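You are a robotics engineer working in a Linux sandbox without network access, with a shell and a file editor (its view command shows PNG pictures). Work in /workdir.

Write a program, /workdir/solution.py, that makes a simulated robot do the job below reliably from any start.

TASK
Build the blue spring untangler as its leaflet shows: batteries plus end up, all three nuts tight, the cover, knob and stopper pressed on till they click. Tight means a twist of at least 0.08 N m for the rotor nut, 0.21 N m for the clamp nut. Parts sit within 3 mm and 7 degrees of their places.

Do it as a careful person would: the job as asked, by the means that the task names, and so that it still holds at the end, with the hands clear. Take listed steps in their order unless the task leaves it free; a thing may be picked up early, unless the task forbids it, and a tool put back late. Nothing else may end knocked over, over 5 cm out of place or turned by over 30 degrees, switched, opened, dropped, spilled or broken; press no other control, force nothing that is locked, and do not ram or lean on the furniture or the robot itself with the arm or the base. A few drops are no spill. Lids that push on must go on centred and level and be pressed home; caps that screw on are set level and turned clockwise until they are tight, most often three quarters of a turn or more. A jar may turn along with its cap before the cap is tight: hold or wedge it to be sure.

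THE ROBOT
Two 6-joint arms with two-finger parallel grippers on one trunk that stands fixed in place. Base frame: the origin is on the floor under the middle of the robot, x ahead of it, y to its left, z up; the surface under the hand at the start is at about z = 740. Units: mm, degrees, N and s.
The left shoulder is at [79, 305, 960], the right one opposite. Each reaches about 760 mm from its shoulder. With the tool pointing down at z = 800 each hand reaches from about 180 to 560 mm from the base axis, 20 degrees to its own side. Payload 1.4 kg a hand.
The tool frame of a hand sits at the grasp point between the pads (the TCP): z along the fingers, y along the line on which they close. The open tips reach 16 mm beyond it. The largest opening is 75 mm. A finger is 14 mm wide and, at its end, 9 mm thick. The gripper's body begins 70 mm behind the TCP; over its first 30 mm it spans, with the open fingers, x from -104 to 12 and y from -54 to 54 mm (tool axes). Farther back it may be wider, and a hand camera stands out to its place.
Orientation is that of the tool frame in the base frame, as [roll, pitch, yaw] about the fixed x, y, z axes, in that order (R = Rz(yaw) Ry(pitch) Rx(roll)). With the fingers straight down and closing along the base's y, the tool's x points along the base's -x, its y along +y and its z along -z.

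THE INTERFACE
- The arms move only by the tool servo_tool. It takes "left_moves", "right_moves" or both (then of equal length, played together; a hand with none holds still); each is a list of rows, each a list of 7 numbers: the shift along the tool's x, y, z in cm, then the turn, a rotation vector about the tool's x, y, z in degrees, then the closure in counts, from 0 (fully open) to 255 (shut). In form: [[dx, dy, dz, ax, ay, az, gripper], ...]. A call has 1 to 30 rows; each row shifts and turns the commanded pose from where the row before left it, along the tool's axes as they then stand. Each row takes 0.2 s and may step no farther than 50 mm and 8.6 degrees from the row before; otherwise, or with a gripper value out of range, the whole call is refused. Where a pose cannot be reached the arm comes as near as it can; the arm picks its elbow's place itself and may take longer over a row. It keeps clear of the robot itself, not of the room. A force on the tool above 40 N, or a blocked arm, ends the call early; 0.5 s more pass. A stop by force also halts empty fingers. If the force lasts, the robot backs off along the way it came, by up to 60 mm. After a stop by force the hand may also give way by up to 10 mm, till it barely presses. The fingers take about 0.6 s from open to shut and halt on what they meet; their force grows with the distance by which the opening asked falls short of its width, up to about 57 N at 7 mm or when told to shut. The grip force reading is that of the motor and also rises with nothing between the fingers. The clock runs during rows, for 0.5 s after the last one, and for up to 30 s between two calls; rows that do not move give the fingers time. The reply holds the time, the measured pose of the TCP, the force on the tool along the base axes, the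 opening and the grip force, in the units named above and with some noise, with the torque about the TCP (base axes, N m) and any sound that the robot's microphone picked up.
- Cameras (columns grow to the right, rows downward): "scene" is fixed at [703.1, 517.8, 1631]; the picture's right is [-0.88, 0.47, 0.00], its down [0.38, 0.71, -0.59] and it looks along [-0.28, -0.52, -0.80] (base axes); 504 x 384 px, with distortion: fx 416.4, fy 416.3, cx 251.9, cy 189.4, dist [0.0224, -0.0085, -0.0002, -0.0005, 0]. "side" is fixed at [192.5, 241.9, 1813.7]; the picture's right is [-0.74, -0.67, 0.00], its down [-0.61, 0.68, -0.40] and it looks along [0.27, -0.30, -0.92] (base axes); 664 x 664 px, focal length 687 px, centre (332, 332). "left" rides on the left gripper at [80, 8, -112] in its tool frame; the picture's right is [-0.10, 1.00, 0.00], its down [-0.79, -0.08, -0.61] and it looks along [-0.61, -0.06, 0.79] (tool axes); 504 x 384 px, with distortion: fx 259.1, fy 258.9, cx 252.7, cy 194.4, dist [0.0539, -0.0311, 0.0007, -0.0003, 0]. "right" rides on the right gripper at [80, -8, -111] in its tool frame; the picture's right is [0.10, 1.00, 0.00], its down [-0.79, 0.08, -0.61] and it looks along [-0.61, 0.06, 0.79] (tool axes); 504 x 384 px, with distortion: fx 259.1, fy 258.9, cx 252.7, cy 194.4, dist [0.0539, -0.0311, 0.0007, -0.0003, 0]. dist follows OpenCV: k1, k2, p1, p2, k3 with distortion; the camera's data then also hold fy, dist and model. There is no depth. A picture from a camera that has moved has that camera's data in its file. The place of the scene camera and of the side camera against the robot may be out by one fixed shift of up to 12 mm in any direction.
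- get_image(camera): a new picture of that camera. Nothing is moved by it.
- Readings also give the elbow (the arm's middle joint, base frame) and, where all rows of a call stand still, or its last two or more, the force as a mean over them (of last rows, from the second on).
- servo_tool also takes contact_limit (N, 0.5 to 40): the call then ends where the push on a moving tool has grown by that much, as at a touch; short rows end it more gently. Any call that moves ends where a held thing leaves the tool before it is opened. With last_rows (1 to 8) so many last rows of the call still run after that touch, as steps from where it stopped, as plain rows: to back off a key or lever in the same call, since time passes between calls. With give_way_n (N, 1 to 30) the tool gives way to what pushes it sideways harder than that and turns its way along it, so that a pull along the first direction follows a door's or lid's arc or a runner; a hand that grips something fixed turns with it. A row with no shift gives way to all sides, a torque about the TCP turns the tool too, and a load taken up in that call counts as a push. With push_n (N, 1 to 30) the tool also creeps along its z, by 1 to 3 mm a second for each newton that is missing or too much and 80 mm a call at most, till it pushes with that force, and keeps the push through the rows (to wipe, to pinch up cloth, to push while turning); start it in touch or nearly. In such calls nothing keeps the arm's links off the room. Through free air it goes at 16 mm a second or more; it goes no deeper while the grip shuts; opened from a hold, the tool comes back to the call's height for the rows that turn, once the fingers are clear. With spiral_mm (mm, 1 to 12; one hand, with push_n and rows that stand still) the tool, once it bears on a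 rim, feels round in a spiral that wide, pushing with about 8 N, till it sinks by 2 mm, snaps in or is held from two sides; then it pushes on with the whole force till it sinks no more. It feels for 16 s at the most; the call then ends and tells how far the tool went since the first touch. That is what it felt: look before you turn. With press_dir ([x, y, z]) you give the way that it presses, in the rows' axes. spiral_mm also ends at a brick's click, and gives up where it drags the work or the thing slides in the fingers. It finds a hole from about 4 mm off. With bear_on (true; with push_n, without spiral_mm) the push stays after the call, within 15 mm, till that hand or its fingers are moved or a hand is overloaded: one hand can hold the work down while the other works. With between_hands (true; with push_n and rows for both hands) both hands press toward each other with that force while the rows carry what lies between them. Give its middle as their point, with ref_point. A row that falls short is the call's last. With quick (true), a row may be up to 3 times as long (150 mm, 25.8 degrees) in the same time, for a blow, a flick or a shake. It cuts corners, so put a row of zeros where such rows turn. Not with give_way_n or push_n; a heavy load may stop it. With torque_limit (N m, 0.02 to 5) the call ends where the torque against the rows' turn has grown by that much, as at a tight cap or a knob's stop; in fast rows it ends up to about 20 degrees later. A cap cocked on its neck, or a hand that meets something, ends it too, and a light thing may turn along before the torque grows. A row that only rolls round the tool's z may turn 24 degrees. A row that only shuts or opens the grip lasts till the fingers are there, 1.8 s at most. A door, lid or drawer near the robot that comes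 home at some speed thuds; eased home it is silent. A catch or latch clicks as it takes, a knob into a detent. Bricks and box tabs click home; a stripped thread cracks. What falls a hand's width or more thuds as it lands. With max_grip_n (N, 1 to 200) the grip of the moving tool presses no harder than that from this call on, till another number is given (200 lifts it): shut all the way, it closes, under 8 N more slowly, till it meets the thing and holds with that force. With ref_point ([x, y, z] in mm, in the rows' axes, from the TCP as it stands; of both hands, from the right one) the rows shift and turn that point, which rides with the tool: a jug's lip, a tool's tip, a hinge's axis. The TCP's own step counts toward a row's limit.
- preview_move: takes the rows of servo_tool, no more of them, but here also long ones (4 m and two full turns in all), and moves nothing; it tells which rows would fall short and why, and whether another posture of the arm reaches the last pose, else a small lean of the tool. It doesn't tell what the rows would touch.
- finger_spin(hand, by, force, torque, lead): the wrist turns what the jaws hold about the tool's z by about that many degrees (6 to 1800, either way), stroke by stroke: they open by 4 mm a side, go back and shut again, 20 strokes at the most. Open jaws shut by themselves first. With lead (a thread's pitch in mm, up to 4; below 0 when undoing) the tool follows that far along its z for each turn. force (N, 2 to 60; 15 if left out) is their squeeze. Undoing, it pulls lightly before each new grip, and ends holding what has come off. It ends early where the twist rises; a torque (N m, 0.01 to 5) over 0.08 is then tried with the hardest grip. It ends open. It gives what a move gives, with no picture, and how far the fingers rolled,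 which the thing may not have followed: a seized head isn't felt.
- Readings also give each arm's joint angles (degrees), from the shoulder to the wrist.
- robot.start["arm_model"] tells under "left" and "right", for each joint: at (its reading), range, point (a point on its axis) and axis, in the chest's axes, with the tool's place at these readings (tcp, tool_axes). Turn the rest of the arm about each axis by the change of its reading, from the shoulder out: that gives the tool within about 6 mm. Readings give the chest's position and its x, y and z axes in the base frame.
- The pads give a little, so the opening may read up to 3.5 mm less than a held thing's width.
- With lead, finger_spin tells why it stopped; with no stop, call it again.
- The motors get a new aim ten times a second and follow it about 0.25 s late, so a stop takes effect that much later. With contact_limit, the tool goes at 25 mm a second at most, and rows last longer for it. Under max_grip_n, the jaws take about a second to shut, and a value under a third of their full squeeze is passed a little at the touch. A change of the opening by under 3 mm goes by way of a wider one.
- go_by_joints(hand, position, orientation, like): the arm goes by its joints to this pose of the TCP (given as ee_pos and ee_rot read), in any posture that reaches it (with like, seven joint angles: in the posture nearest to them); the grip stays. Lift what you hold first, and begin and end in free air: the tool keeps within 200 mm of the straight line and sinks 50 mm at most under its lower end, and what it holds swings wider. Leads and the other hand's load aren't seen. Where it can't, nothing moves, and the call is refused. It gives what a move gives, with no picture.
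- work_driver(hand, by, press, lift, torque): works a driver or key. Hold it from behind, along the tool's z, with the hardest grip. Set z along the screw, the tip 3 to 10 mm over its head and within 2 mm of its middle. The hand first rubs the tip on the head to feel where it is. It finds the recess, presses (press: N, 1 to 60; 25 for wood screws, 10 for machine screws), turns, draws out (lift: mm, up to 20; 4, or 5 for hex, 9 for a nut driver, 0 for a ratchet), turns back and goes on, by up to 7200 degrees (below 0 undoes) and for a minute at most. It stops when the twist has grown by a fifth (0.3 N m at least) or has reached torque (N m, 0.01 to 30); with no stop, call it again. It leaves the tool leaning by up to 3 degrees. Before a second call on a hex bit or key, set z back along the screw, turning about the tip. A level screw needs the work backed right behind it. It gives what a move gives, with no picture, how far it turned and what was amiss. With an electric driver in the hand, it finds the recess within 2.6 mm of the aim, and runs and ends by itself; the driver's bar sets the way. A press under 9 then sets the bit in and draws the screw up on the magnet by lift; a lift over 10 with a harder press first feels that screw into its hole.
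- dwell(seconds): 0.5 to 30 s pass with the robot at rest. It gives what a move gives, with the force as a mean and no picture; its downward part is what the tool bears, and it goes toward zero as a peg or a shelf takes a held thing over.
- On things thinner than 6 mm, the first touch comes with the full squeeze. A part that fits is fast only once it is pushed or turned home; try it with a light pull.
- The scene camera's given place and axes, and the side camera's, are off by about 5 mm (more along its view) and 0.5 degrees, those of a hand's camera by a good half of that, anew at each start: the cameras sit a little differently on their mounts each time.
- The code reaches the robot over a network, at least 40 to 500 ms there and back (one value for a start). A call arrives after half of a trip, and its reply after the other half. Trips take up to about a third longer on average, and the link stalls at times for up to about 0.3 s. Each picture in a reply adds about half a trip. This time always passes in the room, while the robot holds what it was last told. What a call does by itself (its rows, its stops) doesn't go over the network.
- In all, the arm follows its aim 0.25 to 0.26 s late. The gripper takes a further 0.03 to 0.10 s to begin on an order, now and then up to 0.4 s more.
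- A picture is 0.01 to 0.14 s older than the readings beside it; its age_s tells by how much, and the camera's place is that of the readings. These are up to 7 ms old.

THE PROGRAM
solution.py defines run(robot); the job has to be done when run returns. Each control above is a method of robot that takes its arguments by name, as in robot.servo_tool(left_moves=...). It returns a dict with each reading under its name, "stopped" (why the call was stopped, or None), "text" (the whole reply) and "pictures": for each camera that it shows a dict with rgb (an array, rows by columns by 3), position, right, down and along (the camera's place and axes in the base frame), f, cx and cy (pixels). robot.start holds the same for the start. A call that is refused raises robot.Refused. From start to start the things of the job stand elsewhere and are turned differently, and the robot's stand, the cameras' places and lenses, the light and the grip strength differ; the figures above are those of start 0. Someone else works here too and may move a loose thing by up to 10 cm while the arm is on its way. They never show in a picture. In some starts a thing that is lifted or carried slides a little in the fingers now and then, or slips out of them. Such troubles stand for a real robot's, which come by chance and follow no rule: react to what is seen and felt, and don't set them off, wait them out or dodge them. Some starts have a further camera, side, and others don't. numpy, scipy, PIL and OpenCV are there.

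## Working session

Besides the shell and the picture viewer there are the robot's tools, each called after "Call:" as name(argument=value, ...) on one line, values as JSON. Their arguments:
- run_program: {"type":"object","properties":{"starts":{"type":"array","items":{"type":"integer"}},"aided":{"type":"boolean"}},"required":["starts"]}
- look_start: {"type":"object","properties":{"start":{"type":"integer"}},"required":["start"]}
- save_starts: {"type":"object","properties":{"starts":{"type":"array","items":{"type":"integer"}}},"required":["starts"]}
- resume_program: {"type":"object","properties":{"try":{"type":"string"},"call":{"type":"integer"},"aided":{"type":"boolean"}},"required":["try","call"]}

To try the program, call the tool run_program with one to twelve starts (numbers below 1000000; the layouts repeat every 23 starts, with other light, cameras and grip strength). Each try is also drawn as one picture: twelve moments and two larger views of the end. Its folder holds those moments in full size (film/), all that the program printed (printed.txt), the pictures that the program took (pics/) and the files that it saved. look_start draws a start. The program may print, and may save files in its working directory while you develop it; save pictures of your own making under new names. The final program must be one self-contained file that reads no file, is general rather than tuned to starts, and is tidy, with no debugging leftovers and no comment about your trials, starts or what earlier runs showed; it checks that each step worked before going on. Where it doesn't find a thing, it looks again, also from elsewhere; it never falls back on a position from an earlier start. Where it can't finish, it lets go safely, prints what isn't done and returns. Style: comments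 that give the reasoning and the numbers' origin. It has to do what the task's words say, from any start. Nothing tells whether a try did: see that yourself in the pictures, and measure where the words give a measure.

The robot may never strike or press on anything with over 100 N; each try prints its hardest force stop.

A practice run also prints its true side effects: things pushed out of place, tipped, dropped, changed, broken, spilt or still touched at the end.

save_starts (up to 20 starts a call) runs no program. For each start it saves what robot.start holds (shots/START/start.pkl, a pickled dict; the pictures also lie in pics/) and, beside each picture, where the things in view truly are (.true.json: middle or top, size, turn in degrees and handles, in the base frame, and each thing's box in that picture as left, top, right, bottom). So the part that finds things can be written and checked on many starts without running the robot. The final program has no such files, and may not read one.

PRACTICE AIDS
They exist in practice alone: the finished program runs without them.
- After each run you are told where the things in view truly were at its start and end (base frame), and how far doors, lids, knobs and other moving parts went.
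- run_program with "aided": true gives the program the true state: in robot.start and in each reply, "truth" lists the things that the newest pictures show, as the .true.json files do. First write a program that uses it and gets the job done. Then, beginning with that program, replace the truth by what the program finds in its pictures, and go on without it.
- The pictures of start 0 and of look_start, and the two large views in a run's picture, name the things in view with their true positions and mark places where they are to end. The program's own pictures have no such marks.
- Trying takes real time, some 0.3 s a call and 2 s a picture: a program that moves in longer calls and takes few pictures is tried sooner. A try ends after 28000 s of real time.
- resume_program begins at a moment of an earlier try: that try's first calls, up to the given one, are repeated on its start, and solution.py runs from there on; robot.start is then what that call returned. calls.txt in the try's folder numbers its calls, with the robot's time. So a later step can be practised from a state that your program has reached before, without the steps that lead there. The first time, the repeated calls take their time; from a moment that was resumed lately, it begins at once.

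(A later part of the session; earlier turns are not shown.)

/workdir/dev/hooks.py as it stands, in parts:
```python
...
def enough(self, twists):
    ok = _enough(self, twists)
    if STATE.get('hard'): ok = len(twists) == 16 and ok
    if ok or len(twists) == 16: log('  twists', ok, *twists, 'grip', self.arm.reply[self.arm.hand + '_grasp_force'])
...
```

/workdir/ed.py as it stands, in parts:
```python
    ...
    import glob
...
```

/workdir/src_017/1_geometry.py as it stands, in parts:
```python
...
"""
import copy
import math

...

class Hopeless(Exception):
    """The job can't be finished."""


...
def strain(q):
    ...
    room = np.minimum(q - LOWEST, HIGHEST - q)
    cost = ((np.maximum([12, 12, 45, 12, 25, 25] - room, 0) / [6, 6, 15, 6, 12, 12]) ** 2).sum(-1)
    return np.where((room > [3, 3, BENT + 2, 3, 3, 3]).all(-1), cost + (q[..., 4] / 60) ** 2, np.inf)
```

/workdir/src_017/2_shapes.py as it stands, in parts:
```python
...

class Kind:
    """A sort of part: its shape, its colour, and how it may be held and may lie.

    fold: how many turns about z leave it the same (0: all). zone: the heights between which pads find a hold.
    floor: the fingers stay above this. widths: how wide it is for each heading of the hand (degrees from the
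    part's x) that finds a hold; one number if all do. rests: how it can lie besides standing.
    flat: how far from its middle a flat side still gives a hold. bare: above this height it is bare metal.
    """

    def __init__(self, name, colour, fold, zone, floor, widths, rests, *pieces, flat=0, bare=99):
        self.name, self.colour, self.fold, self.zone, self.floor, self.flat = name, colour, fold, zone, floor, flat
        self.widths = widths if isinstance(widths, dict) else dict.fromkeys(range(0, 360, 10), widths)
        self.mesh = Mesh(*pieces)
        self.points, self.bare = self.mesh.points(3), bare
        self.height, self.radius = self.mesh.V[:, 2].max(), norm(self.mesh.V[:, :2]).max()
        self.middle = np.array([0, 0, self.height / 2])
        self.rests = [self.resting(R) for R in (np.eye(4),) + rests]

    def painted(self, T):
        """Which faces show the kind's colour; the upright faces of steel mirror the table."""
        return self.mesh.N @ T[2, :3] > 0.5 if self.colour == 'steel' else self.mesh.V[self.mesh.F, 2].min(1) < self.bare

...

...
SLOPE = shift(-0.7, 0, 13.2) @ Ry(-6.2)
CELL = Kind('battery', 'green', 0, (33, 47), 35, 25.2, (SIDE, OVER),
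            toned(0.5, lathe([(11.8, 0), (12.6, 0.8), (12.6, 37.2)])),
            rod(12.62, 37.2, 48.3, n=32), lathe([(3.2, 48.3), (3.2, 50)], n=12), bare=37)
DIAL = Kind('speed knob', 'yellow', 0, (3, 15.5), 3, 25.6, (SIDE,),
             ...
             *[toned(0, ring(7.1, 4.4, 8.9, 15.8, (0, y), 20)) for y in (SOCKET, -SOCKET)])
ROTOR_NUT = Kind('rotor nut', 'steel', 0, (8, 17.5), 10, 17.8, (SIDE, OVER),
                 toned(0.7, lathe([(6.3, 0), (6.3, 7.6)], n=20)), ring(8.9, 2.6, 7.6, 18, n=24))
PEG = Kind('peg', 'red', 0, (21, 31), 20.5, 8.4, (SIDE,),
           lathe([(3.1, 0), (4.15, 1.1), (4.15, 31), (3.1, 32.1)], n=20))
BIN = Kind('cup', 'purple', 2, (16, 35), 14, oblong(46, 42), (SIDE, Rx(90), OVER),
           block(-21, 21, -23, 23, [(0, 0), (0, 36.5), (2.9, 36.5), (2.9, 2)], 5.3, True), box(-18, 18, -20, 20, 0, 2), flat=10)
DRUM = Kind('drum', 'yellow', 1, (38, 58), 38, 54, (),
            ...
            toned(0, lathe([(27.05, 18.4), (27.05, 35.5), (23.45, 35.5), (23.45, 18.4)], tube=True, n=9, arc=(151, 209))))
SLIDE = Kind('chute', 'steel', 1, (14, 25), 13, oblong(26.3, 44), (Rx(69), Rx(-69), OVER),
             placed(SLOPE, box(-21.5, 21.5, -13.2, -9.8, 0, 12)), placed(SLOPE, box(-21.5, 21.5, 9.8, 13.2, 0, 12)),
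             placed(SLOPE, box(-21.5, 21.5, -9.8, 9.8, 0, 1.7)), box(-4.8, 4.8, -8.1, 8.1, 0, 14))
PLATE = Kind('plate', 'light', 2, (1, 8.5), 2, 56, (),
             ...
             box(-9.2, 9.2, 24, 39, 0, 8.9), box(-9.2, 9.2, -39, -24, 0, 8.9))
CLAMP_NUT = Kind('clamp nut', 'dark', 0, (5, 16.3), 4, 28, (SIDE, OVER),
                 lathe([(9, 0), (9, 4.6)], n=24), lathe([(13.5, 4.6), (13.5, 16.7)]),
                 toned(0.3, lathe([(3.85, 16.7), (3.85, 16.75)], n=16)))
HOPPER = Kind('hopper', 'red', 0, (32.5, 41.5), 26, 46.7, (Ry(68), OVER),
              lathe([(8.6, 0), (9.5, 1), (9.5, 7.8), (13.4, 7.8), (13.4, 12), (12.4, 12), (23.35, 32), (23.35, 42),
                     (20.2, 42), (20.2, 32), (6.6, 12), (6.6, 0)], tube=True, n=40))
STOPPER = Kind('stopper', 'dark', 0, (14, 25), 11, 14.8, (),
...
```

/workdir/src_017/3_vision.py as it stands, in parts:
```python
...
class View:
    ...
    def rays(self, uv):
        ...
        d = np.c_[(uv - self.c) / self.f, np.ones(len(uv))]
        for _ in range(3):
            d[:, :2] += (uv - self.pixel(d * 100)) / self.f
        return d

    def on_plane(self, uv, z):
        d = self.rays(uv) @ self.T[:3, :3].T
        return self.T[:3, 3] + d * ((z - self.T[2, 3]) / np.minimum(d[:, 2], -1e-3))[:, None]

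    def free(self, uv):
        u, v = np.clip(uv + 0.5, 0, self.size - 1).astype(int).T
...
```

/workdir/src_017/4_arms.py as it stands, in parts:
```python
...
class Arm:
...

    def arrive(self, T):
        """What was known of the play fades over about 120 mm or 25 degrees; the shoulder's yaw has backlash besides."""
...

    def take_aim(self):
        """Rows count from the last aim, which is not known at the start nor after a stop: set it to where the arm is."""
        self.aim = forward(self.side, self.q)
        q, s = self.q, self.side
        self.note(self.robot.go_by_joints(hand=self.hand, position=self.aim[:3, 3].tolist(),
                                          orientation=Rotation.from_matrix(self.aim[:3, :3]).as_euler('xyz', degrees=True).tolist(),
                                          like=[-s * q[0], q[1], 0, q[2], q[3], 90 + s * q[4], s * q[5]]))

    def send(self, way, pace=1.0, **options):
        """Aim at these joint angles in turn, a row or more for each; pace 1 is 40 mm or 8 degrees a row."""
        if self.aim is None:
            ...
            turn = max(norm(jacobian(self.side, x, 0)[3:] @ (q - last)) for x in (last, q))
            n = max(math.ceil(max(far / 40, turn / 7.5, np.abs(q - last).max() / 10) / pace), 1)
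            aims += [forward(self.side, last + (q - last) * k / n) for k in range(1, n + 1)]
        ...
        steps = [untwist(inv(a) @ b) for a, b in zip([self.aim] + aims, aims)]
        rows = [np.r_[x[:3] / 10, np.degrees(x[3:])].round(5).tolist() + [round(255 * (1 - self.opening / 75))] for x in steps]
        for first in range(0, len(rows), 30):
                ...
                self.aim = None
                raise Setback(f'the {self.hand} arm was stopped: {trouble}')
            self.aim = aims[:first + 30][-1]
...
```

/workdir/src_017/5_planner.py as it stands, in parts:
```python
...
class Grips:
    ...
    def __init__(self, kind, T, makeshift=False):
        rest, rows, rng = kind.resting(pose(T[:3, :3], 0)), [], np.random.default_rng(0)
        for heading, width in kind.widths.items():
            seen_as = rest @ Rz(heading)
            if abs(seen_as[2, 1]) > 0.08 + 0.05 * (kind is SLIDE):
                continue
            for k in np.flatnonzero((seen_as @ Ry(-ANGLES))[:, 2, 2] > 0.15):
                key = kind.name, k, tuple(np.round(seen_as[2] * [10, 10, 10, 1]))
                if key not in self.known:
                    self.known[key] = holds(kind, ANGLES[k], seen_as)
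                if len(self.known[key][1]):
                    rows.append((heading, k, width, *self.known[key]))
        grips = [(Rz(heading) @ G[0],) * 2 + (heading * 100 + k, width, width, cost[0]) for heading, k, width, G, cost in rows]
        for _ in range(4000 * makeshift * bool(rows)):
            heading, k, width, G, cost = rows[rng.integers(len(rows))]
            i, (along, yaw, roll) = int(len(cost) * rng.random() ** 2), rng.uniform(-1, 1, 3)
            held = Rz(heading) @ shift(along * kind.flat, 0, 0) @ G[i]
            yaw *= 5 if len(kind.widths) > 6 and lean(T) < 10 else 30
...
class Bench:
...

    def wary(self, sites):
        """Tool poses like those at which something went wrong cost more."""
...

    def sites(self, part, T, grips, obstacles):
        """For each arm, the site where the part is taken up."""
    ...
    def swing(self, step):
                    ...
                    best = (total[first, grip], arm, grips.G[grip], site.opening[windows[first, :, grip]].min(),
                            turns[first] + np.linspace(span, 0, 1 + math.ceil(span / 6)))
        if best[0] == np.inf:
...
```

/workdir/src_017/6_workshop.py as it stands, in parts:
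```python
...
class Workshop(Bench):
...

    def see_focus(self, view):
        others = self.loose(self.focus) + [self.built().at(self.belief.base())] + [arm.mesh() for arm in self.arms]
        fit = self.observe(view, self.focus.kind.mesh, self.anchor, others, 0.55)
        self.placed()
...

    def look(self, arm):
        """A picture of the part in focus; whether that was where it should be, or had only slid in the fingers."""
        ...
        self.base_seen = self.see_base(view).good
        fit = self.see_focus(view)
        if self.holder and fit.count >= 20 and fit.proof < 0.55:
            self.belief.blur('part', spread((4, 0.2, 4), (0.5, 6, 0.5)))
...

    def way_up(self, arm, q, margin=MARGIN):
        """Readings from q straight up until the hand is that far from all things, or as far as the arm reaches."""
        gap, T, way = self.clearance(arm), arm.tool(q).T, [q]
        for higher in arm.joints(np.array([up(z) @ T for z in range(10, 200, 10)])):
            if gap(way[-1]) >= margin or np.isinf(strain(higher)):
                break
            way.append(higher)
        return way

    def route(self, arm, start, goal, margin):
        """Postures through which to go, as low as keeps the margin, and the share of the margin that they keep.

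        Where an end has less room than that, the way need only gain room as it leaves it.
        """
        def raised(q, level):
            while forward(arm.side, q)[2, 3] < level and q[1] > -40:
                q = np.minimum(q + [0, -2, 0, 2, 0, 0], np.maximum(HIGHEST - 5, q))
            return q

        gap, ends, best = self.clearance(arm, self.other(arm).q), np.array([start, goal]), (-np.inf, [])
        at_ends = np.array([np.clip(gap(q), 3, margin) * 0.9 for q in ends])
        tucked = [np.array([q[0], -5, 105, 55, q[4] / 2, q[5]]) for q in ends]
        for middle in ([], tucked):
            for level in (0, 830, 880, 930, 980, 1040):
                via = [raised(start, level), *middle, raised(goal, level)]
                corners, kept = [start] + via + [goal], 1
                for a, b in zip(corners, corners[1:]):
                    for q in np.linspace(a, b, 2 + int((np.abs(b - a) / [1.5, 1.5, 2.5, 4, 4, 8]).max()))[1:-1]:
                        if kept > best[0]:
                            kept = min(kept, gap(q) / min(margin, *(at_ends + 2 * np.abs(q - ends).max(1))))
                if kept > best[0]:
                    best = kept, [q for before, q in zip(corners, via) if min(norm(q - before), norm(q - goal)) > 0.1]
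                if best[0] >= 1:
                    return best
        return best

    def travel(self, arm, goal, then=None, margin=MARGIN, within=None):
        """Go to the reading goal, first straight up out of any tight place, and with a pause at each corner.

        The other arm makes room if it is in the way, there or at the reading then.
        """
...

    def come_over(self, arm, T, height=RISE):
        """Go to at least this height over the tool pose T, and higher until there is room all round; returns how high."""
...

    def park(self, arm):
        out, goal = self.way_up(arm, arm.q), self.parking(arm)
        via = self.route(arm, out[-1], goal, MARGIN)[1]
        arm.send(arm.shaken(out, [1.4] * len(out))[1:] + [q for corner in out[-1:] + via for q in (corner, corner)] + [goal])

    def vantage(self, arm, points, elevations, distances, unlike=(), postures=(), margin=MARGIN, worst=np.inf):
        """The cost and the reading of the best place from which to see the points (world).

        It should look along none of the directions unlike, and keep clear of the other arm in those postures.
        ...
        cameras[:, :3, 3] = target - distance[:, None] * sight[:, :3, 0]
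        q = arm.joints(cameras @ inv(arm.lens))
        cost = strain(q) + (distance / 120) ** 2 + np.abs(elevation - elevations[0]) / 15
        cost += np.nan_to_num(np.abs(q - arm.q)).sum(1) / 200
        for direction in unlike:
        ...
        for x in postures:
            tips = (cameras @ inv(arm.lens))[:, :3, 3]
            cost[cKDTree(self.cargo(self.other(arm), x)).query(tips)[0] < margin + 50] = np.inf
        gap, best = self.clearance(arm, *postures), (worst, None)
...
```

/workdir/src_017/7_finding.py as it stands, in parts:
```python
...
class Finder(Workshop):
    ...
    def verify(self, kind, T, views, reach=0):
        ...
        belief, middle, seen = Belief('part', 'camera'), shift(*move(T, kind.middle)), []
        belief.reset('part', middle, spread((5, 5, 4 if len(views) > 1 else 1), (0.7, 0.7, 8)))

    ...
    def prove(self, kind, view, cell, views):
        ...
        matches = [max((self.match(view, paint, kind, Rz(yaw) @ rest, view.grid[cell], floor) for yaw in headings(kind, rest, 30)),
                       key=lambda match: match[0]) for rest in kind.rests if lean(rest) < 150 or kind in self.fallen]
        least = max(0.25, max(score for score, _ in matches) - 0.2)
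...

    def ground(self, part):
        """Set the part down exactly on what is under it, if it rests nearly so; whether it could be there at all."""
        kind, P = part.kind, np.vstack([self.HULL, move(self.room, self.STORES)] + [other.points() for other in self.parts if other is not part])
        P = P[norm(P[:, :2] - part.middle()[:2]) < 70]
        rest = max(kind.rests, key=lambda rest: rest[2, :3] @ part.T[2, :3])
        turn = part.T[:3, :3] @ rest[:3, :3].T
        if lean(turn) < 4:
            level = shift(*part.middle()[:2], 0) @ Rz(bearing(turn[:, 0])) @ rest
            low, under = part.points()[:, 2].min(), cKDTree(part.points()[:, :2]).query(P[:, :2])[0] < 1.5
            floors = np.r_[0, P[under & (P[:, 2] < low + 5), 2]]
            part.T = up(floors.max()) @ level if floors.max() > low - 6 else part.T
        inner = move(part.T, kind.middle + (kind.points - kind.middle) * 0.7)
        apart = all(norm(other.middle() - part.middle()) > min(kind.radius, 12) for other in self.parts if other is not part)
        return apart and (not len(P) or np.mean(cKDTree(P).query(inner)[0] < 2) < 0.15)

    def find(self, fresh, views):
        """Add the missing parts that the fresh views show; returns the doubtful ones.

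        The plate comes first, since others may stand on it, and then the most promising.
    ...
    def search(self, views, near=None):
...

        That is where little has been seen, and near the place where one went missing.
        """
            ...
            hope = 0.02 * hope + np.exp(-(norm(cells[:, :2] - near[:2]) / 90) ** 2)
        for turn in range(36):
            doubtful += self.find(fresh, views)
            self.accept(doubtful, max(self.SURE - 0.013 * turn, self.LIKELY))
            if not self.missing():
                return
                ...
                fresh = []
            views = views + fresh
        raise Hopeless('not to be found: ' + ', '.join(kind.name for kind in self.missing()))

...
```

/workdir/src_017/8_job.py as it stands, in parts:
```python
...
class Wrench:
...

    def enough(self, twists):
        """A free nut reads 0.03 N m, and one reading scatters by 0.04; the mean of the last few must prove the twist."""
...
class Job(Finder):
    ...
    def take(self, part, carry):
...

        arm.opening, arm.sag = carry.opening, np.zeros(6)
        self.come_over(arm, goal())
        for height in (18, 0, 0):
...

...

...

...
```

```bash
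cd /workdir && cat > e1.py <<'EOF'
from ed import *
# ---- geometry: straight elbow
sub('1', """    cost = ((np.maximum([12, 12, 45, 12, 25, 25] - room, 0) / [6, 6, 15, 6, 12, 12]) ** 2).sum(-1)
    return""", """    cost = ((np.maximum([12, 12, 45, 12, 25, 25] - room, 0) / [6, 6, 15, 6, 12, 12]) ** 2).sum(-1)
    cost += (np.maximum(BENT + 14 - room[..., 2], 0) / 4) ** 2
    return""")
# ---- kinds: rare rests, wall
between('2', 'class Kind:', '    def painted', '''class Kind:
    """A sort of part: its shape, its colour, and how it may be held and may lie.

    fold: how many turns about z leave it the same (0: all). zone: the heights between which pads find a hold.
    floor: the fingers stay above this. widths: how wide it is for each heading of the hand (degrees from the
    part's x) that finds a hold; one number if all do. rests: how it may lie besides standing; rare: how it may
    after a fall. flat: how far from its middle a flat side still gives a hold. wall: an open end is held by its
    wall, this far from the middle. bare: above this height it is bare metal.
    """

    def __init__(self, name, colour, fold, zone, floor, widths, rests, *pieces, rare=(), flat=0, wall=0, bare=99):
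        self.name, self.colour, self.fold, self.zone, self.floor = name, colour, fold, zone, floor
        self.widths = widths if isinstance(widths, dict) else dict.fromkeys(range(0, 360, 10), widths)
        self.mesh, self.flat, self.wall, self.bare = Mesh(*pieces), flat, wall, bare
        self.points = self.mesh.points(3)
        self.height, self.radius = self.mesh.V[:, 2].max(), norm(self.mesh.V[:, :2]).max()
        self.middle = np.array([0, 0, self.height / 2])
        self.rests = [self.resting(R) for R in (np.eye(4),) + rests + rare]
        self.usual = self.rests[:1 + len(rests)]

''')
sub('2', "25.2, (SIDE, OVER),", "25.2, (SIDE,),"); sub('2', "n=12), bare=37)", "n=12), rare=(OVER,), bare=37)")
sub('2', "17.8, (SIDE, OVER),", "17.8, (SIDE,),"); sub('2', "ring(8.9, 2.6, 7.6, 18, n=24))", "ring(8.9, 2.6, 7.6, 18, n=24), rare=(OVER,))")
sub('2', "(SIDE, Rx(90), OVER),\n           block(-21, 21, -23, 23, [(0, 0), (0, 36.5), (2.9, 36.5), (2.9, 2)], 5.3, True), box(-18, 18, -20, 20, 0, 2), flat=10)",
 "(SIDE, Rx(90)),\n           block(-21, 21, -23, 23, [(0, 0), (0, 36.5), (2.9, 36.5), (2.9, 2)], 5.3, True),\n           box(-18, 18, -20, 20, 0, 2), rare=(OVER,), flat=10)")
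sub('2', "(Rx(69), Rx(-69), OVER),", "(Rx(69), Rx(-69)),"); sub('2', "box(-4.8, 4.8, -8.1, 8.1, 0, 14))", "box(-4.8, 4.8, -8.1, 8.1, 0, 14),\n             rare=(Ry(-32.2), Ry(44.3), OVER), wall=11.5)")
sub('2', "4, 28, (SIDE, OVER),", "4, 28, (SIDE,),"); sub('2', "(3.85, 16.75)], n=16)))", "(3.85, 16.75)], n=16)), rare=(OVER,))")
sub('2', "(Ry(68), OVER),", "(Ry(68),),"); sub('2', "(6.6, 0)], tube=True, n=40))", "(6.6, 0)], tube=True, n=40), rare=(OVER,))")
# ---- grips by the wall
between('5', "        for heading, width in kind.widths.items():\n            seen_as", "        for _ in range(4000", '''        for heading, width in kind.widths.items():
            if abs((rest @ Rz(heading))[2, 1]) > 0.08 + 0.05 * (kind is SLIDE):
                continue
            for k in np.flatnonzero((rest @ Rz(heading) @ Ry(-ANGLES))[:, 2, 2] > 0.15):
                over = Rz(heading) @ shift(-math.copysign(kind.wall, ANGLES[k]) * (heading % 180 > 0), 0, 0)
                key = kind.name, k, tuple(np.round((rest @ over)[2] * [10, 10, 10, 1]))
                if key not in self.known:
                    self.known[key] = holds(kind, ANGLES[k], rest @ over)
                if len(self.known[key][1]):
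                    rows.append((over, heading * 100 + k, width, *self.known[key]))
        grips = [(over @ G[0],) * 2 + (key, width, width, cost[0]) for over, key, width, G, cost in rows]
''')
sub('5', "            heading, k, width, G, cost = rows[rng", "            over, _, width, G, cost = rows[rng")
sub('5', "held = Rz(heading) @ shift(along", "held = over @ shift(along")
# ---- arm
sub('4', """90 + s * q[4], s * q[5]]))
""", """90 + s * q[4], s * q[5]]))
        self.aim = forward(self.side, self.q) if self.reply['stopped'] else self.aim
""")
sub('4', '''"""Rows count from the last aim, which is not known at the start nor after a stop: set it to where the arm is."""''',
 '''"""Set the aim to where the arm is. Rows count from it; it is not known after a stop, and drifts over many rows."""''')
sub('4', "turn / 7.5", "turn / 8.2")
sub('4', "[round(255 * (1 - self.opening / 75))]", "[round(255 * max(1 - self.opening / 75, 0))]")
# ---- workshop
sub('6', '''    def see_focus(self, view):''', '''    def see_focus(self, view, least=0.55):''')
sub('6', "self.anchor, others, 0.55)", "self.anchor, others, least)")
sub('6', "def look(self, arm):", "def look(self, arm, least=0.55):")
sub('6', "        fit = self.see_focus(view)\n        if self.holder", "        fit = self.see_focus(view, least)\n        if self.holder")
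between('6', "    def way_up(", "    def come_over(", '''    def way_up(self, arm, q, margin=MARGIN):
        """Readings from q straight up until the hand is that far from all things, or else to where it is farthest."""
        gap, T = self.clearance(arm), arm.tool(q).T
        way, gaps = [q], [gap(q)]
        for higher in arm.joints(np.array([up(z) @ T for z in range(10, 200, 10)])):
            if gaps[-1] >= margin or np.isinf(strain(higher)):
                break
            way.append(higher)
            gaps.append(gap(higher))
        return way[:1 + np.argmax(gaps + 0.3 * np.arange(len(gaps)))]

    def route(self, arm, start, goal, margin, tries=0):
        """Postures through which to go, as low as keeps the margin, and the share of the margin that they keep.

        Where an end has less room than that, the way need only gain room as it leaves it. If no plain way
        will do, the corners of the best are shaken at random, so many times.
        """
        def raised(q, level):
            while forward(arm.side, q)[2, 3] < level and q[1] > -40:
                q = np.minimum(q + [0, -2, 0, 2, 0, 0], np.maximum(HIGHEST - 5, q))
            return q

        def better(best, via):
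            corners, kept = [start, *via, goal], 1
            for a, b in zip(corners, corners[1:]):
                for q in np.linspace(a, b, 2 + int((np.abs(b - a) / [1.5, 1.5, 2.5, 4, 4, 8]).max()))[1:]:
                    kept = min(kept, gap(q) / min(margin, *(at_ends + 2 * np.abs(q - ends).max(1))))
                    if kept <= best[0]:
                        return best
            return kept, via

        gap, ends, best = self.clearance(arm, self.other(arm).q), np.array([start, goal]), (-np.inf, [])
        at_ends, rng = np.array([np.clip(gap(q), 3, margin) * 0.9 for q in ends]), np.random.default_rng(0)
        tucked = [np.array([q[0], -5, 105, 55, q[4] / 2, q[5]]) for q in ends]
        for middle in ([], tucked):
            for level in (0, 830, 880, 930, 980, 1040):
                best = best if best[0] >= 1 else better(best, [raised(start, level), *middle, raised(goal, level)])
        for _ in range(tries):
            if best[0] < 0.9:
                via = best[1] + rng.normal(0, 9, (len(best[1]), 6)) * (rng.random((len(best[1]), 1)) < 0.5)
                best = better(best, list(via)) if np.isfinite(strain(via)).all() else best
        return best[0], [q for before, q in zip([start] + best[1], best[1]) if min(norm(q - before), norm(q - goal)) > 0.1]

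    def travel(self, arm, goal, then=None, margin=MARGIN, within=None):
        """Go to the reading goal, first straight up out of any tight place, and with a pause at each corner.

        The other arm makes room if it is in the way, there or at the reading then.
        """
        if not np.isfinite(goal).all():
            raise Setback('out of reach')
        mate, out = self.other(arm), self.way_up(arm, arm.q, margin)
        near = cKDTree(mate.points())
        crowded = min(near.query(self.cargo(arm, q))[0].min() for q in (goal, goal if then is None else then)) < 60
        kept, via = (0, []) if crowded else self.route(arm, out[-1], goal, margin)
        if kept < 0.9:
            if mate is not self.holder:
                self.park(mate)
            kept, via = self.route(arm, out[-1], goal, margin, 300)
        if kept < 0.6:
            self.failed.append(arm.tool(goal if then is None else then).T)
            raise Setback('no free way')
        way = arm.shaken([q + arm.sag for q in out], [0] + [1.4] * len(out))[1:]
        way += [q for corner in out[1:][-1:] + via for q in (corner, corner)]
        pace = 0.75 if arm is self.holder else 1.0
        if within:
            arm.settle(goal, within, way, pace)
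        else:
            arm.send(way + [goal, goal], pace)

''')
between('6', "    def park(", "    def vantage(", '''    def park(self, arm):
        goal = self.parking(arm)
        if np.abs(arm.q - goal).max() > 5:
            out = self.way_up(arm, arm.q)
            via = out[-1:] + self.route(arm, out[-1], goal, MARGIN, 300)[1]
            arm.send(arm.shaken(out, [1.4] * len(out))[1:] + [q for corner in via for q in (corner, corner)] + [goal])

''')
sub('6', """        cost = strain(q) + (distance / 120) ** 2 + np.abs(elevation - elevations[0]) / 15
""", """        cost = strain(q) + (distance / 120) ** 2 + np.abs(elevation - elevations[0]) / 15 + self.wariness(tools)
""")
sub('6', "        q = arm.joints(cameras @ inv(arm.lens))\n", "        tools = cameras @ inv(arm.lens)\n        q = arm.joints(tools)\n")
sub('6', """            tips = (cameras @ inv(arm.lens))[:, :3, 3]
            cost[cKDTree(self.cargo(self.other(arm), x)).query(tips)[0] < margin + 50] = np.inf""",
"""            cost[cKDTree(self.cargo(self.other(arm), x)).query(tools[:, :3, 3])[0] < margin + 50] = np.inf""")
between('5', "    def wary(", "    def sites(", '''    def wariness(self, tools):
        """Tool poses like those at which something went wrong cost more."""
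        return sum(6 * np.exp(-norm((tools - tool)[:, :3].reshape(-1, 12) * ([3, 3, 3, 0.05] * 3))) for tool in self.failed)

    def wary(self, sites):
        for site in sites:
            site.cost += self.wariness(site.tools)
        return sites

''')
# ---- finding
sub('7', "for rest in kind.rests if lean(rest) < 150 or kind in self.fallen]", "for rest in (kind.rests if kind in self.fallen else kind.usual)]")
sub('7', "        belief.reset('part', middle, spread((5, 5, 4 if len(views) > 1 else 1), (0.7, 0.7, 8)))",
"        tilt = 5 if kind in self.fallen else 0.7\n        belief.reset('part', middle, spread((5, 5, 4 if len(views) > 1 else 1), (tilt, tilt, 8)))")
between('7', "    def ground(", "    def find(", '''    def ground(self, part):
        """Set the part down exactly on what is under it, if it rests nearly so; whether it could be there at all."""
        kind, others = part.kind, [other for other in self.parts if other is not part]
        clouds = [self.HULL, move(self.room, self.STORES)] + [other.points() for other in others]
        clouds = [P[norm(P[:, :2] - part.middle()[:2]) < 70] for P in clouds]
        rest = max(kind.rests, key=lambda rest: rest[2, :3] @ part.T[2, :3])
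        turn = part.T[:3, :3] @ rest[:3, :3].T
        if lean(turn) < 4:
            low, footprint = part.points()[:, 2].min(), cKDTree(part.points()[:, :2])
            tops = [P[footprint.query(P[:, :2])[0] < 1.5, 2].max(initial=0) for P in clouds]
            floor = max([0] + [top for top in tops if top < low + 5])
            if floor > low - 6:
                part.T = shift(*part.middle()[:2], floor) @ Rz(bearing(turn[:, 0])) @ rest
        inner, P = move(part.T, kind.middle + (kind.points - kind.middle) * 0.7), np.vstack(clouds)
        apart = all(norm(other.middle() - part.middle()) > min(kind.radius, 12) for other in others)
        return apart and (not len(P) or np.mean(cKDTree(P).query(inner)[0] < 2) < 0.15)

''')
sub('7', """        for turn in range(36):
            doubtful += self.find(fresh, views)""", """        for turn in range(36):
            if turn == (16 if near is None else 4):
                self.fallen, fresh = self.fallen + self.missing(), views
            doubtful += self.find(fresh, views)""")
sub('7', "            views = views + fresh\n", "            views = views[-13:] + fresh\n")
sub('7', "That is where little has been seen, and near the place where one went missing.", "That is where little has been seen, and near the place where one went missing. After a while, a part\n        may also have been knocked over.")
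EOF
python3 e1.py && cat >> r1.py <<'EOF'
t=time.time(); print(j.route(L,out[-1],way[-1],30,300),time.time()-t)
EOF
python3 r1.py
```

```text
[ 14.7  55.   70.2  21.9 -32.9 -91.2] [-44.7  -9.2 100.6  59.4   0.7   0.7]
[178.1 317.    0. ]
5.054178169265537 False
[[ 5.5 67.1 48.9 18.1  2.3  2.9]
 [ 5.5 66.4 48.1 19.7  2.3  2.9]
 [ 5.5 65.7 47.1 21.3  2.3  2.9]
 [ 5.5 65.1 46.  23.1  2.3  2.9]
 [ 5.5 64.7 44.6 24.9  2.3  2.9]
 [ 5.5 64.3 43.  26.8  2.3  2.9]]
[np.float64(9.7), np.float64(8.3), np.float64(5.9), np.float64(7.4), np.float64(6.8), np.float64(9.0)]
out [[ 14.7  55.   70.2  21.9 -32.9 -91.2]] [np.float64(36.5)]
(np.float64(0.4139096217148572), [array([ 14.7,  23. ,  70.2,  53.9, -32.9, -91.2]), array([ 5.5, 40.3, 43. , 50.8,  2.3,  2.9])]) 3.105426788330078
[ 14.7  55.   70.2  21.9 -32.9 -91.2] 36.5
[ 13.9  55.9  67.8  22.4 -29.7 -82.7] 38.8
[ 13.   56.7  65.3  22.8 -26.5 -74.1] 41.6
[ 12.2  57.6  62.8  23.3 -23.3 -65.5] 38.5
[ 11.4  58.4  60.3  23.7 -20.1 -57. ] 30.9
[ 10.5  59.3  57.8  24.2 -16.9 -48.4] 19.7
[  9.7  60.1  55.4  24.6 -13.7 -39.9] 9.5
[  8.9  60.9  52.9  25.1 -10.5 -31.3] 1.1
[  8.   61.8  50.4  25.5  -7.3 -22.7] 6.2
[  7.2  62.6  47.9  25.9  -4.1 -14.2] 10.2
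[ 6.4 63.5 45.5 26.4 -0.9 -5.6] 12.8
[ 5.5 64.3 43.  26.8  2.3  2.9] 9.0
(1, [array([ 14.7,  23. ,  70.2,  53.9, -32.9, -91.2]), array([17.3, 48.9, 36.6, 39.5, -3.3,  3.3])]) 2.4322597980499268
```

```bash
cd /workdir && cat > e2.py <<'EOF'
from ed import *
between('8', "class Wrench:", "    def tighten(", '''class Wrench:
    """A hand at work on a nut: it grips, swings round the nut's axis, opens and swings back.

    So far out, the arm can't hold the hand upright, so the wrist alone can't do it. height is the nut's over its seat.
    """

    def __init__(self, shop, step):
        self.shop, self.step, self.height, self.unseen = shop, step, step.part.T[2, 3] - step.seat[2, 3], 0
        self.arm, self.G, self.opening, self.turns = shop.swing(step)
        shop.park(shop.other(self.arm))
        self.arm.begin(self.opening)
        shop.come_over(self.arm, self.tool(self.turns[0]))
        self.measure()
        self.measure()

    def tool(self, turns):
        return self.shop.world(up(self.height) @ self.step.seat) @ Rz(turns) @ self.G

    def way(self, turns, push=0.0):
        """Readings for these headings, each led by what the joints' friction holds back."""
        arm, axis = self.arm, self.shop.world(self.step.seat)[:3, 3]
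        way = np.array([q + arm.sag + push * arm.straining(q, axis) for q in arm.joints(self.tool(turns))])
        return way[1:] + 0.8 * np.abs(Arm.STICK) * np.tanh(10 * np.diff(way, axis=0))

    def measure(self):
        """See how high the nut is on its thread and whether the base has moved, and make ready for a stroke.

        Low on its thread, little of a nut shows between the fingers; but there it can hardly be anywhere else.
        """
        shop, arm, part = self.shop, self.arm, self.step.part
        part.T = up(self.height) @ self.step.seat
        shop.attend(part, (0.4, 0.4, 1.5), 0.5)
        shop.belief.blur('base', spread((0.7, 0.7, 0), (0, 0, 0.7)))
        self.unseen = 0 if shop.look(arm, 0.33) else self.unseen + 1
        if self.unseen > 2:
            shop.failed.append(self.tool(self.turns[0]))
            raise Setback(f'the {part.kind.name} is not to be made out on its thread')
        self.height = part.T[2, 3] - self.step.seat[2, 3]
        arm.begin(self.opening)
        if arm.miss(arm.joints(self.tool(self.turns[0])), 0.6) > 1.8:
            arm.glide(self.tool(self.turns[0]), 1.8, upright=0.6)

    def grip(self, squeeze, then=()):
        self.arm.grip(0, squeeze, then)
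        if abs(self.arm.width + 1 - self.step.kind.widths[0]) > 3.5:
            raise Setback(f'the fingers did not close right on the {self.step.kind.name}')

    def swing_back(self):
        """Open, and swing to the first heading from the one that the hand has reached."""
        arm = self.arm
        reached = np.argmin(norm(arm.joints(self.tool(self.turns)) - arm.q))
        first = arm.joints(self.tool(self.turns[0])) + arm.sag
        arm.grip(self.opening, then=[*self.way(self.turns[reached::-1]), *arm.shaken([first] * 3, (1.3, 1.1, 0))])

    def stroke(self):
        """One stroke with a grip of 10 N; whether the nut went along. If not, the robot may feel it slide in the pads."""
        try:
            self.grip(10, self.way(self.turns, 1.5))
        except Setback as setback:
            if 'left the tool' not in str(setback):
                raise
            return False
        finally:
            self.swing_back()
        return True

    def run_down(self, goal):
        """Down to this height, or till it stops: the pads slip at less than the twist that is tight."""
        step, sinks, start = self.step, self.step.pitch * np.ptp(self.turns) / 360, self.height
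        while self.height > goal + 0.25:
            before, strokes = self.height, math.ceil(min(self.height - goal, 1.5) / sinks)
            for _ in range(strokes):
                if not self.stroke():
                    break
                self.height = max(self.height - sinks, 0)
            self.measure()
            if before - self.height < 0.35 * strokes * sinks:
                break
        if self.height > 2.5:
            if start - self.height < 0.5 and self.height > 5:
                step.part.fitted, step.part = False, None
            raise Setback(f'the {step.kind.name} does not run down')
        step.down = True

''')
EOF
grep -n "def tighten" -A 24 src/8_job.py >/dev/null; grep -h "twists\|left the tool" runs/01[67]_*/log.txt | cut -c1-200 | head -30; sed -n 420,436p runs/017_start92/log.txt | cut -c1-200;  sed -n 398,406p runs/017_start102/log.txt | cut -c1-200
```

```text
 348  1259s      twists True 0.11 0.18 0.16 0.21 0.24 0.29 0.26 0.29 0.28 0.16 0.2 0.37 0.42 grip 55.2
 367  1329s      text: stopped in row 16 (right hand): the held thing left the tool; the commanded pose is now the measured one []
 367  1329s      key: stopped in row 16 (right hand) the held thing left the tool; the commanded pose is now the measured one
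 367  1329s    SETBACK the right arm was stopped: stopped in row 16 (right hand): the held thing left the tool; the commanded pose is now the measured one
 454  1326s      twists True 0.02 0.14 0.09 0.14 0.1 0.13 0.31 0.28 grip 51.8
 402  1251s      twists True 0.0 0.13 0.11 0.12 0.25 0.24 0.17 0.34 0.36 0.33 0.33 0.38 grip 59.5
 424  1320s      text: stopped in row 19 (left hand): the held thing left the tool; the commanded pose is now the measured one []
 424  1320s      key: stopped in row 19 (left hand) the held thing left the tool; the commanded pose is now the measured one
 424  1320s    SETBACK the left arm was stopped: stopped in row 19 (left hand): the held thing left the tool; the commanded pose is now the measured one
 338  1136s      twists False 0.03 0.09 0.13 0.24 0.18 0.1 0.09 0.18 0.21 0.11 0.26 0.09 0.17 0.01 0.03 0.06 grip 57.0
 347  1154s      twists True 0.01 0.13 0.23 0.17 0.21 grip 57.3
 378  1232s     text: stopped (right hand): the held thing left the tool; the commanded pose is now the measured one []
 378  1232s     key: stopped (right hand) the held thing left the tool; the commanded pose is now the measured one
 412  1336s      twists True 0.05 0.12 0.2 0.09 0.11 0.16 0.16 0.3 grip 56.7
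 382  1164s      twists False 0.04 0.01 -0.03 0.1 -0.01 0.0 0.01 0.02 0.03 -0.02 0.01 -0.03 -0.03 -0.01 0.04 -0.04 grip 50.4
 406  1206s      twists False 0.01 -0.03 0.02 0.06 0.02 0.02 0.0 0.0 0.01 0.06 0.03 0.04 0.08 0.04 0.0 0.09 grip 50.2
 430  1248s      twists False -0.01 0.06 0.06 0.08 0.09 0.15 0.16 0.1 0.13 0.13 0.15 0.27 0.24 0.31 0.23 0.31 grip 50.3
 444  1274s      twists True 0.05 0.17 0.32 0.34 0.37 0.34 grip 49.7
 471  1353s      text: stopped in row 18 (right hand): the held thing left the tool; the commanded pose is now the measured one []
 389  1263s      twists True 0.03 0.17 0.16 0.21 0.26 0.27 0.41 0.25 0.29 0.39 0.36 0.42 0.43 0.5 0.56 0.49 grip 52.9
 320  1012s    measure height 2.70 base 0.5
 339  1086s       r base ok  sh 0.80 pr 0.73 n 806 d 164 dx [ 0.3  0.6 -1.   0.  -0.3  0.1] sd [1.9 1.4 0.8 0.3 0.3 0.8]
 339  1086s       r part ok  sh 0.92 pr 0.84 n 99 d 145 dx [ 0.2  0.   0.2  0.1 -0.1  0. ] sd [0.5 0.5 1.5 0.5 0.5 0.2] -> [ 0.1  0.  76.4] lean 0.1 yaw -0.0 | err [ 1.5 -0.5 -0.6] true tilt 0 yaw -14
 343  1098s       settle calls 4 miss 1.7 sag [  6. -12.   6.   6.  -3.   3.]
 343  1098s    measure height 1.66 base 0.4
 362  1173s       r base ok  sh 0.80 pr 0.73 n 757 d 164 dx [ 0.2 -0.7 -1.1 -0.  -0.3  0. ] sd [1.8 1.4 0.8 0.3 0.3 0.8]
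 362  1173s       r part ok  sh 0.84 pr 0.78 n 79 d 147 dx [ 0.1  0.1  0.1 -0.1 -0.1  0. ] sd [0.5 0.5 1.5 0.5 0.5 0.2] -> [ 0.1  0.  75.2] lean 0.1 yaw 0.0 | err [ 1.5 -0.5 -0.8] true tilt 0 yaw 169
 366  1185s       settle calls 4 miss 2.0 sag [  9. -12.   9.   4.  -7.   3.]
 366  1185s    measure height 0.49 base 0.4
 377  1231s    SETBACK the fingers did not close right on the rotor nut
 377  1231s  recover
 378  1232s     text: stopped (right hand): the held thing left the tool; the commanded pose is now the measured one []
 378  1232s     key: stopped (right hand) the held thing left the tool; the commanded pose is now the measured one
 379  1234s   park left 
 381  1242s   park right 
 382  1242s  screw rotor nut
 382  1242s   swing rotor nut right 385.0>335.0 open 27.8 tilt 64 cpu 188
 360  1289s      r base ok  sh 0.72 pr 0.65 n 580 d 210 dx [ 0.4  0.6  0.3  0.3 -0.2  0. ] sd [1.3 1.9 0.7 0.2 0.2 0.8]
 360  1289s      r part ok  sh 0.69 pr 0.64 n 137 d 148 dx [ 0.5 -0.  -0.1 -0.1  0.1 -0. ] sd [0.6 0.6 1.5 0.5 0.5 0.2] -> [  0.2  45.  125. ] lean 0.1 yaw -0.0 | err [ 0.6 -0.5 -0.7] true tilt 0 yaw 
 360  1289s   measure height 0.56 base -0.5
 360  1289s   run_down -0.6
 367  1329s      text: stopped in row 16 (right hand): the held thing left the tool; the commanded pose is now the measured one []
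 367  1329s      key: stopped in row 16 (right hand) the held thing left the tool; the commanded pose is now the measured one
 367  1329s    SETBACK the right arm was stopped: stopped in row 16 (right hand): the held thing left the tool; the commanded pose is now the measured one
 367  1329s  recover
 369  1331s   park left 
```

```bash
cd /workdir && cat > e2.py <<'EOF'
from ed import *
sub('1', '''class Hopeless(Exception):''', '''class Slip(Setback):
    """The robot has felt a held thing move in the fingers."""


class Hopeless(Exception):''')
sub('1', "import copy\n", "import contextlib\nimport copy\n")
sub('4', "raise Setback(f'the {self.hand} arm was stopped: {trouble}')", "raise (Slip if 'left the tool' in trouble else Setback)(f'the {self.hand} arm was stopped: {trouble}')")
sub('4', "    def send(self, way", '''    def begin(self, opening):
        """A fresh start with an empty hand, whose fingers go to this opening with the next move."""
        self.opening, self.aim, self.sag = opening, None, np.zeros(6)

    def send(self, way''')
between('8', "class Wrench:", "    def enough(", '''class Wrench:
    """A hand at work on a nut: it grips, swings round the nut's axis, opens and swings back.

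    So far out, the arm can't hold the hand upright, so the wrist alone can't do it. height is the nut's over its seat.
    """

    def __init__(self, shop, step):
        self.shop, self.step, self.height, self.unseen = shop, step, step.part.T[2, 3] - step.seat[2, 3], 0
        self.arm, self.G, self.opening, self.turns = shop.swing(step)
        shop.park(shop.other(self.arm))
        self.arm.begin(self.opening)
        shop.come_over(self.arm, self.tool(self.turns[0]))
        self.measure()
        self.measure()

    def tool(self, turns):
        return self.shop.world(up(self.height) @ self.step.seat) @ Rz(turns) @ self.G

    def postures(self, turns, push=0.0):
        arm, axis = self.arm, self.shop.world(self.step.seat)[:3, 3]
        return np.array([q + push * arm.straining(q, axis) for q in arm.joints(self.tool(turns))])

    def sweep(self, turns, push=0.0):
        """Aims for a swing through these headings; each leads by what the joints' friction holds back."""
        way = self.postures(turns, push)
        return list(way[1:] + 0.8 * np.abs(Arm.STICK) * np.tanh(10 * np.diff(way, axis=0)))

    def measure(self):
        """See how high the nut is on its thread and whether the base has moved, and make ready for a stroke.

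        Low on its thread, a nut's edges are hard to make out; but there it can hardly be anywhere else.
        """
        shop, arm, part = self.shop, self.arm, self.step.part
        part.T = up(self.height) @ self.step.seat
        shop.attend(part, (0.4, 0.4, 1.5), 0.5)
        shop.belief.blur('base', spread((0.7, 0.7, 0), (0, 0, 0.7)))
        self.unseen = 0 if shop.look(arm, 0.33) or not shop.in_sight else self.unseen + 1
        if self.unseen > 2:
            shop.failed.append(self.tool(self.turns[0]))
            raise Setback(f'the {part.kind.name} is not to be made out on its thread')
        self.height = part.T[2, 3] - self.step.seat[2, 3]
        arm.begin(self.opening)
        if arm.miss(arm.joints(self.tool(self.turns[0])), 0.6) > 1.8:
            arm.glide(self.tool(self.turns[0]), 1.8, upright=0.6)

    def grip(self, squeeze, then=()):
        self.arm.grip(0, squeeze, then)
        if abs(self.arm.width + 1 - self.step.kind.widths[0]) > 3.5:
            raise Setback(f'the fingers did not close right on the {self.step.kind.name}')

    def swing_back(self):
        """Open, and swing to the first heading from the one that the hand has reached."""
        arm, postures = self.arm, self.postures(self.turns)
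        reached = np.argmin(norm(postures - arm.q))
        arm.grip(self.opening, then=self.sweep(self.turns[reached::-1]) + arm.shaken([postures[0]] * 3, (1.3, 1.1, 0)))

    def run_down(self, goal):
        """Down to this height, or till it stops: with 10 N the pads slip at less than the twist that is tight."""
        step, sinks, start = self.step, self.step.pitch * np.ptp(self.turns) / 360, self.height
        while self.height > goal + 0.25:
            before, strokes = self.height, math.ceil(min(self.height - goal, max(self.height / 2, 0.7), 1.6) / sinks)
            try:
                for _ in range(strokes):
                    self.grip(10, self.sweep(self.turns, 1.5))
                    self.height = max(self.height - sinks, 0)
                    self.swing_back()
            except Slip:
                self.swing_back()
                before = 0
            self.measure()
            if before - self.height < 0.35 * strokes * sinks:
                break
        if self.height > 2:
            if start - self.height < 0.5 and self.height > 5:
                step.part.fitted, step.part = False, None
            raise Setback(f'the {step.kind.name} does not run down')
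        step.down = True

    def tighten(self):
        """Turn in small steps with the hardest grip, reading the twist at each, with the friction shaken out.

        A push of 8 N keeps the base from turning along; the strokes are short in case it does.
        """
        arm = self.arm
        for _ in range(14):
            twists = []
            with contextlib.suppress(Slip):
                self.grip(200)
                for q in self.postures(self.turns[0] - np.arange(0, 30.1, 2), 8):
                    arm.send(arm.shaken([q] * 5, (1.5, 1.4, 1.2, 1.05, 0)))
                    twists.append(arm.reply[arm.hand + '_ft_torque'][2])
                    if self.enough(twists):
                        self.step.tight = True
                        break
                arm.send([arm.q])
            self.swing_back()
            self.measure()
            if self.step.tight:
                return
        raise Setback(f'the {self.step.kind.name} does not get tight')

''')
sub('5', "1 + math.ceil(span / 6)", "1 + math.ceil(span / 7.6)")
sub('8', "        arm.opening, arm.sag = carry.opening, np.zeros(6)\n", "        arm.begin(carry.opening)\n")
sub('8', "            if not self.look(arm) and self.in_sight:\n                self.failed.append(goal())", "            if not self.look(arm, 0.45) and self.in_sight:\n                self.failed.append(goal())")
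between('8', "        q = self.vantage(watcher, points", "    def look_twice", '''        for _ in range(3):
            q = self.vantage(watcher, points, (25, 15, 38), (260, 310, 360, 420), [ray * [1, 1, 0]], postures)[1]
            with contextlib.suppress(Setback):
                if q is not None:
                    watcher.opening = 75
                    self.travel(watcher, q)
                return

''')
between('8', "    def press(", "    def let_go(", '''    def press(self, seat):
        """Harder and harder, circling a little in between in case the part sits on a rim, until the click."""
        arm = self.holder
        for force, radius in ((4, 0), (7, 0), (7, 2), (10, 0), (10, 3), (13, 0), (13, 2), (16, 0), (16, 3), (20, 0), (25, 0)):
            if arm.clicked():
                return
            aim = shift(*(self.placed() - seat)[:2, 3] / 2, 0) @ seat
            try:
                self.bear(aim, np.minimum(force, force - 2 + np.arange(14 if radius else 5)),
                          radius * np.sin(np.linspace(0, math.pi, 14 if radius else 5)))
            except Setback:
                if not arm.clicked():
                    raise
        if not arm.clicked():
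            raise Setback(f'the {self.focus.kind.name} does not click')

''')
sub('4', "    def arrive(self, T):", '''    def clicked(self):
        return 'snap' in self.heard or 'click' in self.heard

    def arrive(self, T):''')
sub('8', "wrench.run_down(1.0 if alone else -0.6)", "wrench.run_down(0.5 if alone else -0.6)")
sub('8', """            if arm.opening < arm.width - 2:
                arm.grip(arm.width + 6)
""", """            if arm.opening < arm.width - 2:
                arm.grip(min(arm.width + 8, 75))
""")
EOF
python3 e2.py; grep -h "key: heard" runs/01[4-7]_*/log.txt | awk '{$1="";$2="";print}' | sort | uniq -c; grep -B14 -A8 "arm was blocked" runs/017_start104/log.txt | cut -c1-200 | head -40
```

```text
      1   key: heard pop
      7   key: heard snap
  80   233s      l base ok  sh 0.72 pr 0.64 n 775 d 197 dx [ 1.6  0.7 -0.3  0.   0.1 -0.2] sd [0.8 1.4 0.6 0.2 0.2 0.3]
  80   233s      l part ok  sh 0.95 pr 0.88 n 200 d 152 dx [ 0.2 -0.1 -0.1 -0.1 -0.1  0.2] sd [0.3 0.3 0.2 0.2 0.2 0.5] -> [  5.6 101.2  51.2] lean 0.3 yaw -179.8 | err [-0.1 -0.3 -0.1] true tilt 1 ya
  81   236s      settle calls 1 miss 0.8 sag [-1. -1. -3. -1.  1. -0.]
  82   236s      r base ok  sh 0.85 pr 0.76 n 504 d 300 dx [-0.1  0.  -0.  -0.  -0.1  0. ] sd [0.3 0.4 0.2 0.1 0.1 0.1]
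  82   236s      r part ok  sh 0.84 pr 0.77 n 91 d 367 dx [-0.4  0.8  0.1 -0.   0.  -0.2] sd [0.5 1.4 0.4 0.2 0.2 0.5] -> [  4.7 102.2  50. ] lean 0.1 yaw 180.0 | err [ 0.1  0.7 -0.4] true tilt 0 yaw 
  83   236s      l base ok  sh 0.72 pr 0.64 n 803 d 199 dx [ 0.5 -0.3  0.1  0.   0.1 -0.2] sd [0.4 1.5 0.3 0.1 0.1 0.2]
  83   236s      l part ok  sh 0.95 pr 0.88 n 200 d 152 dx [ 0.2 -0.1 -0.1 -0.  -0.   0.1] sd [0.3 0.3 0.2 0.2 0.1 0.5] -> [  4.1 101.6  50.9] lean 0.2 yaw -179.9 | err [-0.5  0.   0.5] true tilt 0 ya
  84   241s   bear    [  3.4 102.   40.2] lean 0.3 yaw 179.7 w 39.4 F [2.4, 1.8, 0.3]
  86   254s   bear    [  1.5 103.9  35.8] lean 1.1 yaw -179.7 w 39.4 F [1.8, 1.0, -1.7]
  87   256s   bear   [  2.4 101.9  35.2] lean 0.7 yaw -179.9 w 39.4 F [-1.2, -0.6, 4.2]
  87   256s  press 
  88   258s   bear   [  1.6 102.5  34.8] lean 0.8 yaw -179.5 w 39.4 F [0.6, 0.9, 3.5]
  89   259s   bear   [  1.2 102.8  33.6] lean 1.3 yaw -179.7 w 39.4 F [-1.3, 0.2, 8.7]
  90   262s   bear   [  0.6 102.4  33.1] lean 1.2 yaw -179.6 w 39.4 F [0.0, 1.4, 12.8]
  91   265s      text: stopped in row 12 (left hand): the arm was blocked; the commanded pose is now the measured one []
  91   265s      key: heard snap
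  91   265s      key: stopped in row 12 (left hand) the arm was blocked; the commanded pose is now the measured one
  91   265s    SETBACK the left arm was stopped: stopped in row 12 (left hand): the arm was blocked; the commanded pose is now the measured one
  91   265s  recover
  93   272s   park right 
  94   273s   put_away
  95   279s      key: heard pop
  95   279s      settle calls 1 miss 1.2 sag [-1. -3. -2. -2.  1. -0.]
  96   279s      l base ok  sh 0.89 pr 0.81 n 306 d 255 dx [0.1 0.7 0.1 0.2 0.  0.7] sd [1.3 2.  0.9 0.3 0.3 0.4]
  96   279s      l part ok  sh 0.81 pr 0.74 n 200 d 152 dx [-0.  -0.  -0.6 -0.  -0.1  0.2] sd [0.2 0.3 0.1 0.2 0.1 0.5] -> [  4.2 100.7 148.5] lean 0.6 yaw 179.8 | err [0.7 0.2 0.1] true tilt 1 yaw -1
  96   279s    set_down  56.4
```

```bash
cd /workdir && cat > e3.py <<'EOF'
from ed import *
between('8', "    def run_down(", "    def enough(", '''    def strokes(self, count):
        """So many strokes with a grip of 10 N, which slips short of tight; False once the nut is felt to stay behind."""
        try:
            for _ in range(count):
                self.grip(10, self.sweep(self.turns, 1.5))
                self.height = max(self.height - self.sinks, 0)
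                self.swing_back()
        except Slip:
            self.swing_back()
            return False
        return True

    def run_down(self, goal):
        """Down to this height, or till it stops."""
        step, start = self.step, self.height
        while self.height > goal + 0.25:
            before, count = self.height, math.ceil(min(self.height - goal, max(self.height / 2, 0.7), 1.6) / self.sinks)
            free = self.strokes(count)
            self.measure()
            if not free or before - self.height < 0.35 * count * self.sinks:
                break
        if self.height > 2:
            if start - self.height < 0.5 and self.height > 5:
                step.part.fitted, step.part = False, None
            raise Setback(f'the {step.kind.name} does not run down')
        step.down = True

    def tighten(self):
        """Turn in small steps with the hardest grip, reading the twist at each, with the friction shaken out.

        A push of 8 N keeps the base from turning along; the strokes are short in case it does.
        """
        arm, step = self.arm, self.step
        for _ in range(8):
            twists = [0.0]
            with contextlib.suppress(Slip):
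                self.grip(200)
                for q in self.postures(self.turns[0] - np.arange(0, 30.1, 2), 8):
                    arm.send(arm.shaken([q] * 5, (1.5, 1.4, 1.2, 1.05, 0)))
                    twists.append(arm.reply[arm.hand + '_ft_torque'][2])
                    if self.enough(twists):
                        step.tight = True
                        break
                arm.send([arm.q])
            self.swing_back()
            if not step.tight and np.mean(twists[-6:]) < 0.07:
                self.strokes(math.ceil(0.25 / self.sinks))
            self.measure()
            if step.tight:
                return
        raise Setback(f'the {step.kind.name} does not get tight')

''')
sub('8', "        shop.park(shop.other(self.arm))\n", "        self.sinks = step.pitch * np.ptp(self.turns) / 360\n        shop.park(shop.other(self.arm))\n")
between('4', "    def take_aim(", "    def begin(", '''    def take_aim(self):
        """Set the aim to where the arm is. Rows count from it; it is not known after a stop, and drifts over many rows."""
        q, s, T = self.q, self.side, forward(self.side, self.q)
        with contextlib.suppress(self.robot.Refused):
            self.note(self.robot.go_by_joints(
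                hand=self.hand, position=T[:3, 3].tolist(), like=[-s * q[0], q[1], 0, q[2], q[3], 90 + s * q[4], s * q[5]],
                orientation=Rotation.from_matrix(T[:3, :3]).as_euler('xyz', degrees=True).tolist()))
        self.aim = forward(self.side, self.q) if self.reply.get('stopped') else T

''')
EOF
python3 e3.py; sed -i 's/len(twists) == 16/len(twists) == 17/g' dev/hooks.py; (python3 p1.py 1 3 5 7 8 12 14 17 18 0 2 > p1a.txt &  python3 p1.py 4 6 9 10 11 13 15 16 19 20 21 22 > p1b.txt; wait); cat p1a.txt p1b.txt | sort -n | cut -c1-900
```

```text
Still running in the background as job /tmp/bash_jobs.1000/78307840942c (pid 7791).
```

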